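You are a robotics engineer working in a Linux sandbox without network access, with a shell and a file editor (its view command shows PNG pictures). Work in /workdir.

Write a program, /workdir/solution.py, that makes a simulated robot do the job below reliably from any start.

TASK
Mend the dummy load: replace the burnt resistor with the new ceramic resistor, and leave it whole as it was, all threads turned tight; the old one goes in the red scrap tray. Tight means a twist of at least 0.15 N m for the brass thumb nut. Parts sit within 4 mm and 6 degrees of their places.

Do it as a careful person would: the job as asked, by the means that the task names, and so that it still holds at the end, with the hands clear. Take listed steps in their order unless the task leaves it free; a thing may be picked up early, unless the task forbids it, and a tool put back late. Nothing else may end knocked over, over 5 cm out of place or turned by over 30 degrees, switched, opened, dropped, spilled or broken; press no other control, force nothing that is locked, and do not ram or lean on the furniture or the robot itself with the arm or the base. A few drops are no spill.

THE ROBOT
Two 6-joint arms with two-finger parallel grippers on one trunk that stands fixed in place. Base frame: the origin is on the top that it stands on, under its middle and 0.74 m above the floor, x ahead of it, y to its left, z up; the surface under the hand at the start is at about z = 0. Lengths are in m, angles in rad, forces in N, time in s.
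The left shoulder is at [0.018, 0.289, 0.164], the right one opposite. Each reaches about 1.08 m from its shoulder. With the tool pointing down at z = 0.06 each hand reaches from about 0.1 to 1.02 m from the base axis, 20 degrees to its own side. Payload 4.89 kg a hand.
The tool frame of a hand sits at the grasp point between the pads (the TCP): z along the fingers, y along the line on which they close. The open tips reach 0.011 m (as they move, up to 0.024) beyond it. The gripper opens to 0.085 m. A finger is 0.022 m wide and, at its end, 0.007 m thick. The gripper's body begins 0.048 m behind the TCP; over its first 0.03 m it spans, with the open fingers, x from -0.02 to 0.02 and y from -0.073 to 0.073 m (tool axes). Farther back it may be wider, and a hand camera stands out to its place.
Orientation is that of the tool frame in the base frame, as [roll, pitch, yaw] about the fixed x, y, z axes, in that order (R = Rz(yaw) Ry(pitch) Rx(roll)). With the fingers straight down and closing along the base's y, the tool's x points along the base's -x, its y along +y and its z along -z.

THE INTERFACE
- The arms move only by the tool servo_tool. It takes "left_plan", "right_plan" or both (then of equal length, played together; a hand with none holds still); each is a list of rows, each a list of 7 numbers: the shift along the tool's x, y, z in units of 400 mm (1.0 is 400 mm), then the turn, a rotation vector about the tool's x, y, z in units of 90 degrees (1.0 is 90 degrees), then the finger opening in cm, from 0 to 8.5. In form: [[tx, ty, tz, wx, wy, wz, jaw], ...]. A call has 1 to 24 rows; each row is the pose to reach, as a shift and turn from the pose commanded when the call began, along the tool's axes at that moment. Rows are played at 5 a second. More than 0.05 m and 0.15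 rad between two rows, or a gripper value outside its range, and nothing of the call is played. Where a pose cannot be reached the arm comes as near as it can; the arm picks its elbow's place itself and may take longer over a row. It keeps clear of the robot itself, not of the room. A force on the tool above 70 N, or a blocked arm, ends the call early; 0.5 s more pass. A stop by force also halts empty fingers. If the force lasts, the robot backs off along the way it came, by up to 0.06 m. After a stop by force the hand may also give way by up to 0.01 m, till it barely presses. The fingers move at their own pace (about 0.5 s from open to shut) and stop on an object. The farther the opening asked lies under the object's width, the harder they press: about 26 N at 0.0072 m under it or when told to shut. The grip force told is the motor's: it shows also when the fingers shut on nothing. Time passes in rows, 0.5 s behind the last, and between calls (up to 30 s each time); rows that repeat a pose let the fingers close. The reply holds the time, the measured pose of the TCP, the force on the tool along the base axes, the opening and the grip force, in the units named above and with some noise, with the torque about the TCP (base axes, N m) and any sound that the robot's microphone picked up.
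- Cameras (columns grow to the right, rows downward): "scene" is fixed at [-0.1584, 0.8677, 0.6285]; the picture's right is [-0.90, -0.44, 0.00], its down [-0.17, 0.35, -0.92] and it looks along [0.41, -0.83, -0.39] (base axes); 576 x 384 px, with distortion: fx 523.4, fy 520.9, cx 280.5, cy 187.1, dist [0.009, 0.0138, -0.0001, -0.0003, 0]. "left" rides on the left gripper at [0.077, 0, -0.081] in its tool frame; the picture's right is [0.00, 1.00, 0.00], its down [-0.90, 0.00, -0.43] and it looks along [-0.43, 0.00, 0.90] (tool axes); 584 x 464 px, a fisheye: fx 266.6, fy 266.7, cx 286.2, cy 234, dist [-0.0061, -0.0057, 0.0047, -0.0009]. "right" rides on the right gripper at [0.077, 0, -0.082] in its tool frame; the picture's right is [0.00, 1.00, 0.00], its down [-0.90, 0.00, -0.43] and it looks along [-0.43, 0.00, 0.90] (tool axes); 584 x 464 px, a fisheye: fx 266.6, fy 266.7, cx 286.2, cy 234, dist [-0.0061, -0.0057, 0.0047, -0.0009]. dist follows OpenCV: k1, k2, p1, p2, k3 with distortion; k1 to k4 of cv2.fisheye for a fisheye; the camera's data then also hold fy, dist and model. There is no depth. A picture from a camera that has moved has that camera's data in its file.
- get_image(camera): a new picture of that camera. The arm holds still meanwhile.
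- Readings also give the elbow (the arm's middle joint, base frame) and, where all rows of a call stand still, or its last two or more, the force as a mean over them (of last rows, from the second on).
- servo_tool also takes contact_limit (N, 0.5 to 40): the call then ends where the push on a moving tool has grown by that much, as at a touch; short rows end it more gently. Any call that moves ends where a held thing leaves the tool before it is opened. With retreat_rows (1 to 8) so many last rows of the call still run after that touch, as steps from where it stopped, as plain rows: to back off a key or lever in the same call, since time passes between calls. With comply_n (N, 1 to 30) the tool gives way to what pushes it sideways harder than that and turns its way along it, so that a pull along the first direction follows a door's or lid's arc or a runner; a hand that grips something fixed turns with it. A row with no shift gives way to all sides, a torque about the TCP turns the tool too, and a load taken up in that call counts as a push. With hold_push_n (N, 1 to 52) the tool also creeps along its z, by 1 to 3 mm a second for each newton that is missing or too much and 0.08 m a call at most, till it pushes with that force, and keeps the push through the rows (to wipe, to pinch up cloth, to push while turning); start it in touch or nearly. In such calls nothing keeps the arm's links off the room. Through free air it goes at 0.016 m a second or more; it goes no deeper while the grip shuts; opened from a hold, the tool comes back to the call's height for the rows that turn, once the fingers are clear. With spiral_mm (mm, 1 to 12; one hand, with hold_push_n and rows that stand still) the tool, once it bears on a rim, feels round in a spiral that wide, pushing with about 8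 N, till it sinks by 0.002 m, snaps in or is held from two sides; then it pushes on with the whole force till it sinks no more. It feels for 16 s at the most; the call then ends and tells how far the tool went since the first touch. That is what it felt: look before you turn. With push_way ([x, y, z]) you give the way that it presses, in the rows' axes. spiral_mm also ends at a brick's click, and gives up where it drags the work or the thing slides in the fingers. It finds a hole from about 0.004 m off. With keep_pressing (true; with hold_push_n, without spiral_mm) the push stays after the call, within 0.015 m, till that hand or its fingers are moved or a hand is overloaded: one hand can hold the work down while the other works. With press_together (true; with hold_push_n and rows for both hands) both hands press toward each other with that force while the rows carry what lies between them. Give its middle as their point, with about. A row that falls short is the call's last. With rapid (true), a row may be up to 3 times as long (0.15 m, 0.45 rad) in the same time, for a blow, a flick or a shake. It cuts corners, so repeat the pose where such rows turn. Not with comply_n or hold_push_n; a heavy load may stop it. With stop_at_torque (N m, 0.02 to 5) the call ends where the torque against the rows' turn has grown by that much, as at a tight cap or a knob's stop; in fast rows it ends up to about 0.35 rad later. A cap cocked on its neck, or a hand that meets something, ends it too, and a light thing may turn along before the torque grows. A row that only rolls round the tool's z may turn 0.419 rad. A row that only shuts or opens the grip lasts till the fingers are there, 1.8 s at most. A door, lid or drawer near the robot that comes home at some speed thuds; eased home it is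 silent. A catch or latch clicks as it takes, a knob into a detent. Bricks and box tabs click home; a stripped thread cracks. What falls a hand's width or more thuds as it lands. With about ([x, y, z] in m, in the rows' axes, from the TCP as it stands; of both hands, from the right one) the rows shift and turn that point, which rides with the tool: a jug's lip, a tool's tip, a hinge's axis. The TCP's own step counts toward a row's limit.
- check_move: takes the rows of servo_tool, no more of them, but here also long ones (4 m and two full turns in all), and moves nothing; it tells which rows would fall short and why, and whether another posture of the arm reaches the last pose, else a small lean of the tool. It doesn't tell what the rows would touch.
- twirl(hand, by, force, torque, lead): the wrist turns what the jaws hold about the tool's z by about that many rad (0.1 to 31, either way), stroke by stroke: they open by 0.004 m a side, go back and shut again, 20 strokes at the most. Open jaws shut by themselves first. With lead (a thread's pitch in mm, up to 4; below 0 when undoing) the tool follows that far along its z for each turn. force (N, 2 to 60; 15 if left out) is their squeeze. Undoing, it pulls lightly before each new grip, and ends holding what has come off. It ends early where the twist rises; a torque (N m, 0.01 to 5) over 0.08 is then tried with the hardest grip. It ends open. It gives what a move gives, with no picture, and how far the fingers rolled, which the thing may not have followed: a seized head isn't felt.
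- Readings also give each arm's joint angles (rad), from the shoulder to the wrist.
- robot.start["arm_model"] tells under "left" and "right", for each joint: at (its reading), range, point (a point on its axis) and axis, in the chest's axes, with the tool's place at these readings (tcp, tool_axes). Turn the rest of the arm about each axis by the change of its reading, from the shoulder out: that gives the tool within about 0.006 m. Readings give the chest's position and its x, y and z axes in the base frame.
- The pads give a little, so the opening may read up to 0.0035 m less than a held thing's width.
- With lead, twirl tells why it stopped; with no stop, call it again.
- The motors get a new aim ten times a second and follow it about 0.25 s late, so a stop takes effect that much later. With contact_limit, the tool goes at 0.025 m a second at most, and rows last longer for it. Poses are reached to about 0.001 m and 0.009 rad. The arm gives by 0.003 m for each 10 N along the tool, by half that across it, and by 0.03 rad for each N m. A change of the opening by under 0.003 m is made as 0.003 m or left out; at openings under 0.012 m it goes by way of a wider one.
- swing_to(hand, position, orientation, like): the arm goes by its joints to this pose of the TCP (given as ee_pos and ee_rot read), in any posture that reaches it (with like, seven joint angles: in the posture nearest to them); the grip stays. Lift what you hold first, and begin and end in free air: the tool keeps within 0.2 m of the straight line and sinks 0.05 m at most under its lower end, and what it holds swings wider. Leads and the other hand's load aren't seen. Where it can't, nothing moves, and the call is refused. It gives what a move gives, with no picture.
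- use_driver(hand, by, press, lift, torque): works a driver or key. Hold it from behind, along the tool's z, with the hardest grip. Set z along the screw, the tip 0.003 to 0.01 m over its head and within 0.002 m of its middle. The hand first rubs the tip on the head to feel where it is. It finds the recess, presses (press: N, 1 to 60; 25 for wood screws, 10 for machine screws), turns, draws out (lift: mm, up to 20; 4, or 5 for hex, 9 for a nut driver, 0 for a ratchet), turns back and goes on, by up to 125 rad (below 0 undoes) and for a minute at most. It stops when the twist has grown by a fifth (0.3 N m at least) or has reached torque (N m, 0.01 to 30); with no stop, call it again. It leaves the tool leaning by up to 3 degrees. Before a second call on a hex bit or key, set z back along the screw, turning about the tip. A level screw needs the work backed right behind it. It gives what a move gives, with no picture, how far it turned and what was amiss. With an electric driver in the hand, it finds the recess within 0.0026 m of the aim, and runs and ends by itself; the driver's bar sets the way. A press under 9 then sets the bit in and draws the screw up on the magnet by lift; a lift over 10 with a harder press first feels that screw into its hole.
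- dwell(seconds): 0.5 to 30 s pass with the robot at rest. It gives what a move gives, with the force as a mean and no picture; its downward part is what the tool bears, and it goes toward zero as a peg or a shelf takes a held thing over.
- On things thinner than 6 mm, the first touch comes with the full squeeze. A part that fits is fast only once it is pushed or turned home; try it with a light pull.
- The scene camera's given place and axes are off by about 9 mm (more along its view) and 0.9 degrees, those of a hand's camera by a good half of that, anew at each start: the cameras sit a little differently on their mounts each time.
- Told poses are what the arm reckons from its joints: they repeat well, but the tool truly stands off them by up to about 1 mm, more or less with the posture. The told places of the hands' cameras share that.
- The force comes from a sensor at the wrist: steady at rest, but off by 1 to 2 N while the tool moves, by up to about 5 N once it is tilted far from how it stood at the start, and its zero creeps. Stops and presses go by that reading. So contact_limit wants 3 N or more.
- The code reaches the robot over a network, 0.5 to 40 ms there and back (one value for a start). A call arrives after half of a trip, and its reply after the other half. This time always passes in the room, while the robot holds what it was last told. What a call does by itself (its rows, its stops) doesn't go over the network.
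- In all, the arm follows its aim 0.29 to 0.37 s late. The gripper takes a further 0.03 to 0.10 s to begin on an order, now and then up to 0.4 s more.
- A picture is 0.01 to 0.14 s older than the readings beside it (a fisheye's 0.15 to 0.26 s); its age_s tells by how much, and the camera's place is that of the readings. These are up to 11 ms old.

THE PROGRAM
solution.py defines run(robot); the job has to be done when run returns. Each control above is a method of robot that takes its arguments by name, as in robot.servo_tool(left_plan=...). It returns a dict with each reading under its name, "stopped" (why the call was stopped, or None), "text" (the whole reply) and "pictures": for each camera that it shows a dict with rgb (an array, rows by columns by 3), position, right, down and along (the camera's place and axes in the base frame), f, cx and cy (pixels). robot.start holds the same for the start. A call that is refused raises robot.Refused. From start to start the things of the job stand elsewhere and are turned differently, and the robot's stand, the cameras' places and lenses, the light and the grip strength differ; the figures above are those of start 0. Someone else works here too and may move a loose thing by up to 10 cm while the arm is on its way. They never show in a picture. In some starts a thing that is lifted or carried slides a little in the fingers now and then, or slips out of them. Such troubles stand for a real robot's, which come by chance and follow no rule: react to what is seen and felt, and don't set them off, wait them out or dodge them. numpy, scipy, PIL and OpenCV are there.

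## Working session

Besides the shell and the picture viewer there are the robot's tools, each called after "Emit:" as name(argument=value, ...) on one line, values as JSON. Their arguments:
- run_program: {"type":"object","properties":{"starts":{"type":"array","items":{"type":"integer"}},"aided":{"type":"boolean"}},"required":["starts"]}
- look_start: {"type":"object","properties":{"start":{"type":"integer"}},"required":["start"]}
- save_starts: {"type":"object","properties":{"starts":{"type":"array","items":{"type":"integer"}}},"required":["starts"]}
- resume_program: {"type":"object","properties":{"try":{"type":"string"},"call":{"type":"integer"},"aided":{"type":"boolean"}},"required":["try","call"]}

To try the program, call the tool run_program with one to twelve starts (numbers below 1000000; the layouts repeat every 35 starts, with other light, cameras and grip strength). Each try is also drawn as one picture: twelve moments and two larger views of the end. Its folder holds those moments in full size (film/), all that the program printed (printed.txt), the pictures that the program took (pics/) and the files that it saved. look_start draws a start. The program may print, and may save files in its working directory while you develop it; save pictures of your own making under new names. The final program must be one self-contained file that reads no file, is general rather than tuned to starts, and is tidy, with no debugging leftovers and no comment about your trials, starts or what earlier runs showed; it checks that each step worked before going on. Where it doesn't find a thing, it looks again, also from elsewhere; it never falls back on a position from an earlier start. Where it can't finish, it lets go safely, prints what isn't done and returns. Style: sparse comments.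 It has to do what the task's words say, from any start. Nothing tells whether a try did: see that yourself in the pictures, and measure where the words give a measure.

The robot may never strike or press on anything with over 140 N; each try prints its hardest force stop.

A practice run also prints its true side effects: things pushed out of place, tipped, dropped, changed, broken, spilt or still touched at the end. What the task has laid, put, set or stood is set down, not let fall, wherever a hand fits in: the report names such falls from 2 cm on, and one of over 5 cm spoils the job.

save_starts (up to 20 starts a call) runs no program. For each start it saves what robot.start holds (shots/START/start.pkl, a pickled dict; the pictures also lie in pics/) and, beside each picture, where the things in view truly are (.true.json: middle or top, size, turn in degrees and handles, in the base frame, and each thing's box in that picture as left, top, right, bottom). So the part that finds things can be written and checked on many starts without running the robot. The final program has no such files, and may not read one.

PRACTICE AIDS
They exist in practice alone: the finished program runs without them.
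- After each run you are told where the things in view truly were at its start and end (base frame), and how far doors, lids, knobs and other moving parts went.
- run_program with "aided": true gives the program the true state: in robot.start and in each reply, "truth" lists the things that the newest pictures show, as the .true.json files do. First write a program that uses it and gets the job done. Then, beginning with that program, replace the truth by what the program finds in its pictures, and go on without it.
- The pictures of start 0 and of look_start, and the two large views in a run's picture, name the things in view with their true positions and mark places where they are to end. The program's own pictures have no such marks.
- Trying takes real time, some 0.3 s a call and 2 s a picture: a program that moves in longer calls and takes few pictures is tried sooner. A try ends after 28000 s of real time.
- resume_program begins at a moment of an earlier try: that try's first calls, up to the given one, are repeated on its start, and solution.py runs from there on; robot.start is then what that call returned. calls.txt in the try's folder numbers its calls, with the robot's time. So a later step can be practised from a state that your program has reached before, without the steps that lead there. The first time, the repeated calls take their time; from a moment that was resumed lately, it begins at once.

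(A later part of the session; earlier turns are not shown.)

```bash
                    refused.append((k, pose))

    def free_spot(self, part, hold=None):
        for pose in self.spots(part, hold or part.hold, *self.bare_board(part)):
            return pose
        raise Setback(f'there is no room for the {part.name}')

    # Taking and putting

    def close_on(self, part, hand, width, spare=SPARE_OPENING):
        """Brings the open fingers round a part and shuts them."""
        arm, way = self.arm, way_out(frame(*hand))
        self.travel(raised(hand, 0.03, way), width + spare)
        if any(arm.move(goal, step=0.005, contact_limit=5) for goal in (raised(hand, 0.03, way), hand)):
            if arm.at[Z] - hand[Z] > 0.003:
                raise Setback(f'the fingers met something at the {part.name}')
            hand = raised(arm.aim, 0.002, way)
            arm.move(hand)
        arm.settle(hand, 0.0006)
        self.shut_on(part, width, spare)

    def shut_on(self, part, width, spare=SPARE_OPENING):
        if abs(self.arm.grip(0.0) - width) > 0.003:
            self.arm.grip(width + spare)
            raise Setback(f'the {part.name} was not between the fingers')

    def pick_up(self, part, pose, hold=None, spare=SPARE_OPENING):
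        hold = hold or part.hold
        self.close_on(part, hand_goal(pose @ hold.grasp), hold.width, spare)
        self.take_hold(part, pose, hold)
        if part is RESISTOR and hold is part.hold:
            self.read_label()
        self.arm.rise(0.001)
        if self.on_load(pose) and self.arm.rise(part.entry + 0.003, step=0.005, contact_limit=7):
            raise Setback(f'the {part.name} does not come free')
        self.carrying = hold

    def take_hold(self, part, pose, hold):
        self.held, self.inside, self.carrying = part, np.linalg.inv(hold.grasp), None
        self.inside[[X, Z], 3] = between(self.arm.pose, pose)[[X, Z], 3]
        self.fitted.discard(part)
        self.lying[part] = pose

    def read_label(self):
        """Takes the held resistor to be turned so that its print reads like that of the others."""
        view = self.picture()
        self.inside = max((self.inside @ frame(yaw=yaw) for yaw in (0, np.pi)),
                          key=lambda inside: likeness(view, view.hand @ inside, self.label, (5, 6)))
        self.own_label = imprint(view, view.hand @ self.inside)

    def measure_held(self):
        """Measures the part's pose in the fingers, where it may have slid."""
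        part, view = self.held, self.picture()
        if self.arm.opening < part.size[Y] - 0.004:
            raise Setback(f'the {part.name} left the fingers')
        starts = [view.hand @ self.inside @ frame(z=-slide) for slide in np.arange(-0.002, 0.011, 0.0005)]
        if part is RESISTOR:
            fits = [(start, likeness(view, start, self.own_label, (0, 5))) for start in starts]
        else:
            free = [axis for axis in part.free if axis not in (ROLL, TILT)]
            fits = [fit([view], part.edges, start, free, (4, 3, 2, 1.5)) for start in starts[4::8]]
        pose, share = max(fits, key=lambda item: item[1])
        self.note(f'held {share:.2f}', between(view.hand, pose))
        if share < 0.55:
            raise Setback(f'the {part.name} has shifted in the fingers')
        self.inside = between(view.hand, pose)

    def note(self, tag, pose=None):
        pass

    def goal_for(self, pose):
        return hand_goal(pose @ np.linalg.inv(self.inside))

    def height_over(self, pose):
        return (self.arm.pose @ self.inside)[Z, 3] - pose[Z, 3]

    def release(self, pose, spare=SPARE_OPENING):
        self.lying[self.held] = pose
        self.held = None
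        self.arm.grip(self.arm.opening + spare)

    def set_down(self, pose, spare=SPARE_OPENING, leeway=0.012):
        """Lowers the held part by touch onto a flat place and lets go."""
        arm, part, goal = self.arm, self.held, self.goal_for(pose)
        self.travel(goal)
        if not arm.move(raised(goal, 0.012), step=0.005, contact_limit=4):
            arm.move(raised(goal, -0.014), step=0.0015, contact_limit=4)
        if arm.opening < EMPTY:
            raise Setback(f'the {part.name} left the fingers')
        if self.height_over(pose) > leeway:
            raise Setback(f'the {part.name} met something on the way down')
        self.note(f'set {self.height_over(pose) * 1000:.1f}')
        self.release(pose, spare)

    def insert(self, pose):
        """Lowers the held part by touch into its place on the load and lets go."""
        arm, part = self.arm, self.held
        self.travel(self.goal_for(pose))
        self.measure_held()
        for shift in ((0, 0), (0, 0), (1, 0), (-1, 0), (0, 1), (0, -1), (0, 0)):
            start = self.goal_for(pose) + np.r_[0.0007 * np.array(shift), part.entry + 0.003, 0, 0, 0]
            if arm.aim[Z] < start[Z] - 0.001:
                arm.move(start, step=0.004)
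            if not arm.move(start, step=0.004, contact_limit=4):
                arm.settle(start, *((0.00045, STUDS[1]) if part in (HOOD, BAR) else (0.0003,)))
                if not arm.rise(-part.entry - 0.009, step=0.001, contact_limit=4):
                    raise Setback(f'the {part.name} found nothing to rest on')
            self.note(f'down {shift} {self.height_over(pose) * 1000:.1f} F {arm.force}')
            if self.height_over(pose) > 0.002:
                self.measure_held()
            if self.height_over(pose) < 0.45 * part.entry:
                return self.release(pose)
            if self.height_over(pose) > part.entry + 0.006:
                break
        raise Setback(f'the {part.name} does not go into its place')

    def check_seated(self, part):
        seat = self.seat(part)
        view = self.look_over(seat)
        if part is RESISTOR:
            share = likeness(view, seat, self.label, (5, 5))
            self.note(f'seated {share:.2f}')
            seated = share > 0.6
        else:
            pose, share = fit([view], part.edges, seat, part.free if part is HOOD else FLAT)
            self.note(f'seated {share:.2f}', between(seat, pose))
            off = abs(numbers(between(seat, pose)))
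            seated = share > 0.5 and (off < [0.0025, 0.0025, 0.0025, 0.04, 0.03, 0.08]).all()
        if not seated:
            raise Setback(f'the {part.name} does not sit in its place')
        if part is HOOD:
            self.hood_play = between(seat, fit([view], part.edges, seat)[0])
        del self.lying[part]
        self.fitted.add(part)

    def recover(self):
        """Gets the hand empty and clear after a setback."""
        arm, part = self.arm, self.held
        arm.wait()
        if part and self.carrying and arm.opening > EMPTY:
            arm.rise(0.02, step=0.005, contact_limit=8)
            self.set_down(self.free_spot(part, self.carrying), leeway=0.06)
        elif part:
            pose = arm.pose @ self.inside
            self.lying[part] = frame(z=self.board - part.bottom(pose)) @ pose
            self.held = None
        if arm.jaw == 0:
            arm.grip(arm.opening + SPARE_OPENING / 2)
        self.travel(np.r_[arm.aim[:3], 0, 0, arm.aim[YAW]])

    def let_go(self):
        """Puts down whatever is still held and takes the hand away."""
        arm = self.arm
        with suppress(Exception):
            return self.recover()
        with suppress(Exception):
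            arm.aim = arm.at.copy()
            if self.held and self.carrying:
                arm.rise(-arm.at[Z], step=0.003, contact_limit=4)
            arm.grip(arm.opening + SPARE_OPENING)
            arm.rise(LOOK_HEIGHT, step=0.01, contact_limit=10)

    # Parts that lie badly

    def ready_pose(self, part, pose):
        """The pose by which the part can be taken in the usual way, from straight above; None if there is none."""
        if lean(pose) > 0.01 or not self.on_board(part, pose):
            return None
        turns = [k * np.pi / 6 for k in range(7)] if part.round else (0.6, 0.6 + np.pi)
        options = [turned_near(pose, heading(self.load) - turn, 1e-3 if part.round else np.pi) for turn in turns]
        for margin, option in product((0.004, 0.002), options):
            if self.has_room(part, option, part.hold, SPARE_OPENING, margin):
                if self.reaches(hand_goal(option @ part.hold.grasp)):
                    return option
        return None

    def ways_to_move(self, part, pose):
        """Holds that fit round the part and would leave it lying better, each with the spare opening; best first."""
        turns = part.turns_to_right(pose[Z, :3])
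        crowded = turns == 0 or gaps_to(self.things(part), carry(pose, part.hull)).min() < 0.03
        options, seen = [], set()
        for cost, hold in holds(part, pose, min(self.board, part.bottom(pose))):
            left = part.turns_to_right(hold.stance[Z, :3])
            if left < turns or left == turns and crowded:
                options += [(10 * left + cost + extra, hold, spare) for extra, spare in ((0, 0.012), (0.7, 0.006))]
        for _, hold, spare in sorted(options, key=lambda option: option[0]):
            kind = tuple(np.round(np.r_[hold.grasp[:3, :3], hold.stance[:3, :3]], 2).flat)
            if kind not in seen and self.has_room(part, pose, hold, spare, 0.001):
                seen.add(kind)
                if self.reaches(hand_goal(pose @ hold.grasp)):
                    yield hold, spare

    def rearrange(self, part, pose):
        """Lays the part in the clear, nearer to upright if it can; tells whether it found a way."""
        board = None
        for hold, spare in islice(self.ways_to_move(part, pose), 6):
            board = board or self.bare_board(part)
            for spot in self.spots(part, hold, *board):
                self.note(f'rearrange spare {spare} width {hold.width}', pose @ hold.grasp)
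                self.note('  to', spot @ hold.grasp)
                self.pick_up(part, pose, hold, spare)
                self.set_down(spot)
                return True
        return False

    def drag(self, part, pose):
        """Draws a part into the clear, or tips it off its narrow side, with the shut fingers pressed on top of it."""
        arm, things, hull = self.arm, self.things(part), carry(pose, part.hull)

        def merit(way):
            gaps = [min(gaps_to(things, hull + way * far).min(), 0.02) for far in (0.01, 0.02, DRAG)]
            return sum(gaps) - 0.005 * abs(way @ pose[:3, part.size.argmax()]) - 0.001 * way[X]

        way = max(circle(24), key=merit)
        top = np.r_[part.centre(pose)[:2, 3], part.top(pose) + finger_reach(0)]
        for margin, shift, turn in product((0.003, 0), (0, 0.004, 0.008), (0, 6, 3, 9, 1, 2, 4, 5, 7, 8, 10, 11)):
            hand = frame(*top + way * shift, yaw=np.arctan2(way[Y], way[X]) + turn * np.pi / 6)
            if all(self.clearance(placed(AXES, way * far) @ hand, 0.0, things) > margin for far in (0, DRAG)):
                goal = hand_goal(hand)
                if self.reaches(goal):
                    self.note(f'drag {way}', hand)
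                    self.travel(goal, 0.0)
                    if not arm.move(raised(goal, 0.004), step=0.005, contact_limit=4):
                        arm.rise(-0.014, step=0.001, contact_limit=3)
                    arm.move(raised(arm.aim, DRAG, way), step=0.004, contact_limit=14)
                    return
        raise Setback(f'there is no room for the fingers at the {part.name}')

    def lay_ready(self, part):
        """Finds a loose part, sees to it that it lies upright and free on the board, and gives its pose."""
        for _ in range(8):
            pose = self.find(part)
            ready = self.ready_pose(part, pose)
            if ready is not None:
                return ready
            if not self.rearrange(part, pose):
                self.drag(part, pose)
            if gaps_to(self.things(part, SINK.tint), carry(pose, part.hull)).min() < 0.03:
                with suppress(Setback):
                    self.track_load()
        raise Setback(f'the {part.name} lies awkwardly')

    # Threads

    def grip_nut(self, nut, top, sense):
        """Takes the nut with the wrist at the end of its range from which it can turn in that sense."""
        yaw = wrist_middle(top) - sense * (WRIST_RANGE - 0.1)
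        self.close_on(nut, np.r_[top + UP * nut.grip, 0, 0, yaw], nut.size[Y])

    def wind_back(self, nut, top, sense):
        arm = self.arm
        arm.grip(nut.size[Y] + SPARE_OPENING)
        arm.aim = arm.at.copy() if (abs(arm.aim - arm.at)[ROLL:] > 0.012).any() else arm.aim
        arm.spin(arm.wrist - sense * WRIST_RANGE)
        top[Z] = self.board + nut.seat + np.clip(self.turns[nut] * PITCH, 0, THREAD + 0.0005)
        hand = np.r_[top + UP * nut.grip, 0, 0, arm.aim[YAW]]
        arm.move(hand)
        arm.settle(hand, 0.0006)
        self.shut_on(nut, nut.size[Y])

    def turn_nut(self, nut, angle, **options):
        before = self.arm.at[YAW]
        stopped = self.arm.spin(angle, PITCH, **options)
        self.turns[nut] += (self.arm.at[YAW] - before) / (2 * np.pi)
        return stopped

    def comes_free(self):
        arm = self.arm
        arm.wait()
        bearing, start = arm.force[Z], arm.aim
        arm.rise(0.002, step=0.002, still=3, contact_limit=5)
        if arm.force[Z] - bearing > -3:
            return True
        arm.move(start, step=0.002)
        return False

    def unscrew(self, nut):
        arm, spot = self.arm, self.free_spot(nut)
        top = self.find_on_stud(nut)
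        self.grip_nut(nut, top, 1)
        for _ in range(14):
            self.turn_nut(nut, arm.wrist + WRIST_RANGE)
            if self.turns[nut] > THREAD / PITCH + 0.3 and self.comes_free():
                self.take_hold(nut, arm.pose @ frame(z=-nut.grip), nut.hold)
                self.turns[nut] = THREAD / PITCH
                if arm.rise(nut.entry + 0.002, step=0.002, contact_limit=5):
                    break
                self.carrying = nut.hold
                return self.set_down(spot)
            self.wind_back(nut, top, 1)
        raise Setback(f'the {nut.name} does not come off')

    def steady_twist(self):
        readings = []
        for _ in range(3):
            self.arm.wait()
            readings.append(self.arm.twist)
        return np.mean(readings)

    def screw_home(self, nut):
        arm, top = self.arm, self.find_on_stud(nut)
        self.grip_nut(nut, top, -1)
        arm.rise(-0.0008)
        for _ in range(20):
            if self.turn_nut(nut, arm.wrist - WRIST_RANGE, stop_at_torque=0.07) and self.nip_up(nut, top):
                return
            if self.turns[nut] < -4:
                self.turns[nut] = THREAD / PITCH
                break
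            self.wind_back(nut, top, -1)
        raise Setback(f'the {nut.name} does not get tight')

    def nip_up(self, nut, top):
        """Turns on in small steps till the twist is enough; tells whether it got there."""
        arm = self.arm
        arm.grip(nut.size[Y] + SPARE_OPENING)
        arm.aim = arm.at.copy()
        if arm.wrist > WRIST_RANGE - 1.8:
            arm.spin(arm.wrist - WRIST_RANGE + 2)
        hand = np.r_[top[:2], arm.at[Z], 0, 0, arm.aim[YAW]]
        arm.move(hand)
        arm.settle(hand, 0.0005)
        slack, twists = self.steady_twist(), [0.0, 0.0]
        self.shut_on(nut, nut.size[Y])
        while len(twists) < 14 and (len(twists) < 6 or twists[-1] > 0.06):
            self.turn_nut(nut, -0.09, pace=0.05)
            twists.append(arm.twist - slack)
            self.note(f'twist {self.turns[nut]:.2f} {twists[-1]:.3f} {slack:.3f}')
            if twists[-1] > TIGHT and twists[-2] > TIGHT_ENOUGH or min(twists[-3:]) > TIGHT_ENOUGH:
                arm.grip(nut.size[Y] + SPARE_OPENING)
                return True
        return False

    # The steps

    def make_room(self):
        idle = Arm(self.robot, IDLE_HAND)
        for x, y, z, yaw in ((0.42, idle.aim[Y], 0.4, 0), (0.4, 0.53, 0.5, 0.6), (0.22, 0.62, 0.62, 1.3),
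                             (0.06, 0.63, 0.66, 2.0)):
            idle.move((x, y, z, 0, 0, yaw))

    def take_nut_off(self, nut):
        if nut not in self.fitted and apart(nut.centre(self.find(nut)), self.seat(nut)) > 0.004:
            return self.lay_ready(nut)
        self.lying.pop(nut, None)
        self.fitted.add(nut)
        self.unscrew(nut)

    def take_off(self, part):
        if part not in self.fitted:
            return self.lay_ready(part)
        spot = self.free_spot(part)
        pose, _ = fit([self.track_load()], part.edges, self.seat(part), reaches=(4, 3, 2, 1.5))
        self.pick_up(part, pose)
        self.set_down(spot)

    def find_burnt(self):
        view = self.track_load()
        patch = lattice([-0.005, 0.005], np.linspace(-0.012, 0.012, 7), 0.0)
        lights = [np.median(view.sample(view.smooth[..., 1], carry(self.load @ frame(x, 0, BURNT.seat), patch)))
                  for x in POCKETS]
        if min(lights) > 0.7 * np.median(lights):
            raise Setback('no resistor looks burnt')
        self.places[BURNT] = self.places[RESISTOR] = POCKETS[int(np.argmin(lights))]
        self.label = max((imprint(view, pose) for pose in self.sound_resistors()), key=np.std)

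    def in_tray(self):
        tray = self.find(TRAY)
        floor = self.board + TRAY_FLOOR + BURNT.size[Z]
        for pose, _ in candidates(self.look_over(tray), BURNT, floor, None):
            if (abs(between(tray, pose)[:2, 3]) < TRAY.size[:2] / 2 - 0.008).all():
                self.lying[BURNT] = pose
                return True
        return False

    def scrap_burnt(self):
        if BURNT in self.fitted:
            self.find(TRAY)
            self.track_load()
            self.pick_up(BURNT, self.seat(BURNT))
        elif self.in_tray():
            return
        else:
            self.pick_up(BURNT, self.lay_ready(BURNT))
        tray = turned_near(self.lying[TRAY], wrist_middle(self.lying[TRAY][:2, 3]))
        self.set_down(level(tray, self.board + TRAY_FLOOR + BURNT.size[Z]), 0.005)
        if not self.in_tray():
            raise Setback('the burnt resistor is not in the tray')

    def fetch(self, part):
        if self.lying.get(part) is None or not self.on_load(self.lying[part]):
            self.track_load()
        self.pick_up(part, self.lay_ready(part))

    def put_on(self, part):
        self.fetch(part)
        self.insert(self.seat(part))
        self.check_seated(part)

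    def start_nut(self, nut):
        self.fetch(nut)
        self.insert(self.seat(nut) @ frame(z=THREAD))
        self.turns[nut] = THREAD / PITCH
        self.find_on_stud(nut)
        del self.lying[nut]
        self.fitted.add(nut)

    def tighten(self, nut):
        if nut not in self.fitted:
            self.start_nut(nut)
        self.screw_home(nut)
        if self.turns[nut] * PITCH > THREAD / 2:
            self.unscrew(nut)
            raise Setback(f'the {nut.name} jammed before it was down')

    def check_result(self):
        self.scrap_burnt()
        self.track_load()
        for nut in NUTS:
            self.find_on_stud(nut)
        next(self.surveys())

    def steps(self):
        steps = [('making room for the working arm', self.make_room), ('finding the dummy load', self.find_load)]
        steps += [(f'taking the {nut.name} off', partial(self.take_nut_off, nut)) for nut in NUTS]
        steps += [(f'taking the {part.name} off', partial(self.take_off, part)) for part in (HOOD, BAR)]
        steps += [('finding the burnt resistor', self.find_burnt), ('scrapping the burnt resistor', self.scrap_burnt)]
        steps += [(f'fitting the {part.name}', partial(self.put_on, part)) for part in (RESISTOR, BAR, HOOD)]
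        steps += [(f'putting the {nut.name} on', partial(self.start_nut, nut)) for nut in NUTS]
        steps += [(f'tightening the {nut.name}', partial(self.tighten, nut)) for nut in NUTS]
        return steps + [('checking the result', self.check_result)]

    def persist(self, step):
        """Does a step, trying again after each setback; tells whether it got done."""
        for attempt in range(ATTEMPTS):
            try:
                if attempt:
                    self.recover()
                step()
                return True
            except (Setback, self.robot.Refused) as trouble:
                print(f'Setback: {trouble}.')
        return False


def run(robot):
    job = Job(robot)
    steps = job.steps()
    try:
        while steps and job.persist(steps[0][1]):
            steps.pop(0)
    except Exception as error:
        print(f'Stopped by an error: {error!r}.')
    if steps:
        job.let_go()
        print('Not done: ' + ', '.join(name for name, _ in steps) + '.')
    else:
        print('The dummy load is mended.')
'''
open('p2_job.py','w').write(head+arm+job)
s=open('p1_vision.py').read()
rep("from functools import","from contextlib import suppress\nfrom functools import")
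rep("SPARE_OPENING = 0.012\n","LOOK_HEIGHT = 0.125\nSPARE_OPENING = 0.012\nEMPTY = 0.005\nDRAG = 0.035\nCELL = 0.004\nATTEMPTS = 7\n")
rep("        return 1 if abs(unit(np.cross(UP, up))) @ self.size < WIDEST_HOLD else 2\n\n\n","        return 1 if abs(unit(np.cross(UP, up))) @ self.size < WIDEST_HOLD else 2\n\n\n")
open('p1_vision.py','w').write(s)
d=open('dbg.py').read()
d=d.replace("Setback.__init__ = _init; Failure.__init__ = _init","""Setback.__init__ = _init
_persist = Job.persist
def _pers(self, step):
    self.note('STEP ' + getattr(step, '__name__', '') + ' '.join([getattr(getattr(step, 'func', 0), '__name__', '')] + [a.name for a in getattr(step, 'args', ())]))
    try: return _persist(self, step)
    except Exception: L(traceback.format_exc()); raise
Job.persist = _pers""")
open('dbg.py','w').write(d)
E
sh build.sh dbg; awk 'length>120' sol.py; wc sol.py
```

```text
                ramp(blue, -0.36, -0.56), ramp(blue, -0.06, -0.14) * ramp(self.smooth[..., 0] / self.camera.gain[0], 230, 248)),
 1426  8129 68632 sol.py
```

```bash
cd /workdir && ls dev && cat dev/build.sh && cat dev/dbg.py && wc -l dev/p*.py
```

```text
base.py
build.sh
cam.py
cam0.pkl
cam1.pkl
cam21.pkl
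cam34.pkl
cam4.pkl
cam7.pkl
dbg.py
drops.py
ds.py
e1.py
e2.py
e3.py
e4.py
ex.py
fp.py
ih.py
lg.py
loc.py
loc2.py
mont.py
off0.npy
off1.npy
off21.npy
off34.npy
off4.npy
off7.npy
old_p1.py
old_p2.py
p1_vision.py
p2_job.py
pk.py
rep.py
s1.py
sol.py
t1.py
t2.py
t3.py
t4.py
t5.py
t6.py
t7.py
v1.py
v2.py
v3.py
v4.py
vt.py
cd /workdir/dev; cat p1_vision.py p2_job.py > sol.py; cp sol.py ../solution.py
[ "$1" = dbg ] && cat dbg.py >> ../solution.py
python -m pyflakes sol.py 2>/dev/null; python -c "import sol"


# ---- debug wrapper
import pickle, builtins, traceback, time
_log = open('log.txt', 'w')
np.set_printoptions(linewidth=200, suppress=True, precision=2)
def L(*a): builtins.print(*a, file=_log, flush=True)
def _mm(p): n = numbers(p); return np.r_[n[:3]*1000, np.degrees(n[3:])].round(1)
class _Spy:
    def __init__(s, robot): s._r = robot; s.n = 0; s.truth = None; s.t = 0
    def __getattr__(s, k):
        f = getattr(s._r, k)
        if k in ('start', 'Refused'): return f
        def g(**kw):
            r = f(**kw); s.n += 1; s.t = r.get('time_s', s.t)
            if k == 'get_image': s.truth = r.get('truth')
            elif k != 'check_move':
                extra = [l for l in r['text'].split('\n') if not l.startswith(('right_', 'left_', 'chest', 'time_s', 'right joints allow', 'left joints allow'))]
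                plan = kw.get('right_plan')
                L(f'  . {s.n} t={s.t:.0f}', k, len(plan) if plan else '', {a: b for a, b in kw.items() if 'plan' not in a} or '', np.array(r['right_ee_pos'])*1000, r['right_ee_rot'], 'F', r['right_ft_force'], 'M', r['right_moment'], 'op', r['right_opening'], r['right_gripper_force'], 'j7', r['right_joint angles'][6], '|'.join(extra).replace('changed by as much as was asked; the commanded pose now lies on the row', '~')[:200])
            return r
        return g
_picture, _fit, _run = Job.picture, fit, run
_count = [0]
def _pic(self):
    v = _picture(self); _count[0] += 1
    T = self.robot.truth
    pickle.dump(dict(pic=v.picture, p=v.hand[:3, 3], R=v.hand[:3, :3]*FLIP, opening=v.opening, truth=T, lever=self.camera.lever, lying={k.name: q for k, q in self.lying.items()}, fitted=[k.name for k in self.fitted], offset=self.camera.offset, gain=self.camera.gain, load=self.load, held=self.held and (self.held.name, self.inside)), open('p%03d.pkl' % _count[0], 'wb'))
    L('PIC', _count[0], [(o['name'][:9], o['centre'], o['yaw'], o['tilt']) for o in T or [] if 'centre' in o and not any(w in o['name'] for w in ('board', 'leaflet', 'duster'))])
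    return v
Job.picture = _pic
def fit(views, edges, pose, *a, **k):
    p, s = _fit(views, edges, pose, *a, **k); L('  fit', len(edges), _mm(pose), '->', _mm(p), round(float(s), 2), ('off', _mm(views[0].camera.offset)) if k.get('calibrate') else ''); return p, s
Job.note = lambda self, tag, pose=None: L('NOTE', tag, f't={self.robot.t:.0f} call={self.robot.n} pic={_count[0]}', _mm(pose) if pose is not None else '')
def _init(self, *a): Exception.__init__(self, *a); L('EXC', type(self).__name__, *a)
Setback.__init__ = _init
_persist = Job.persist
def _pers(self, step):
    self.note('STEP ' + getattr(step, '__name__', '') + ' '.join([getattr(getattr(step, 'func', 0), '__name__', '')] + [a.name for a in getattr(step, 'args', ())]))
    try: return _persist(self, step)
    except Exception: L(traceback.format_exc()); raise
Job.persist = _pers
def run(robot):
    spy = _Spy(robot)
    try: _run(spy)
    except Exception: L(traceback.format_exc()); print('CRASH', traceback.format_exc()[-120:])
    L('END', spy.t, spy.n, 'cpu', time.process_time())
  525 dev/p1_vision.py
  901 dev/p2_job.py
    9 dev/pk.py
 1435 total
```

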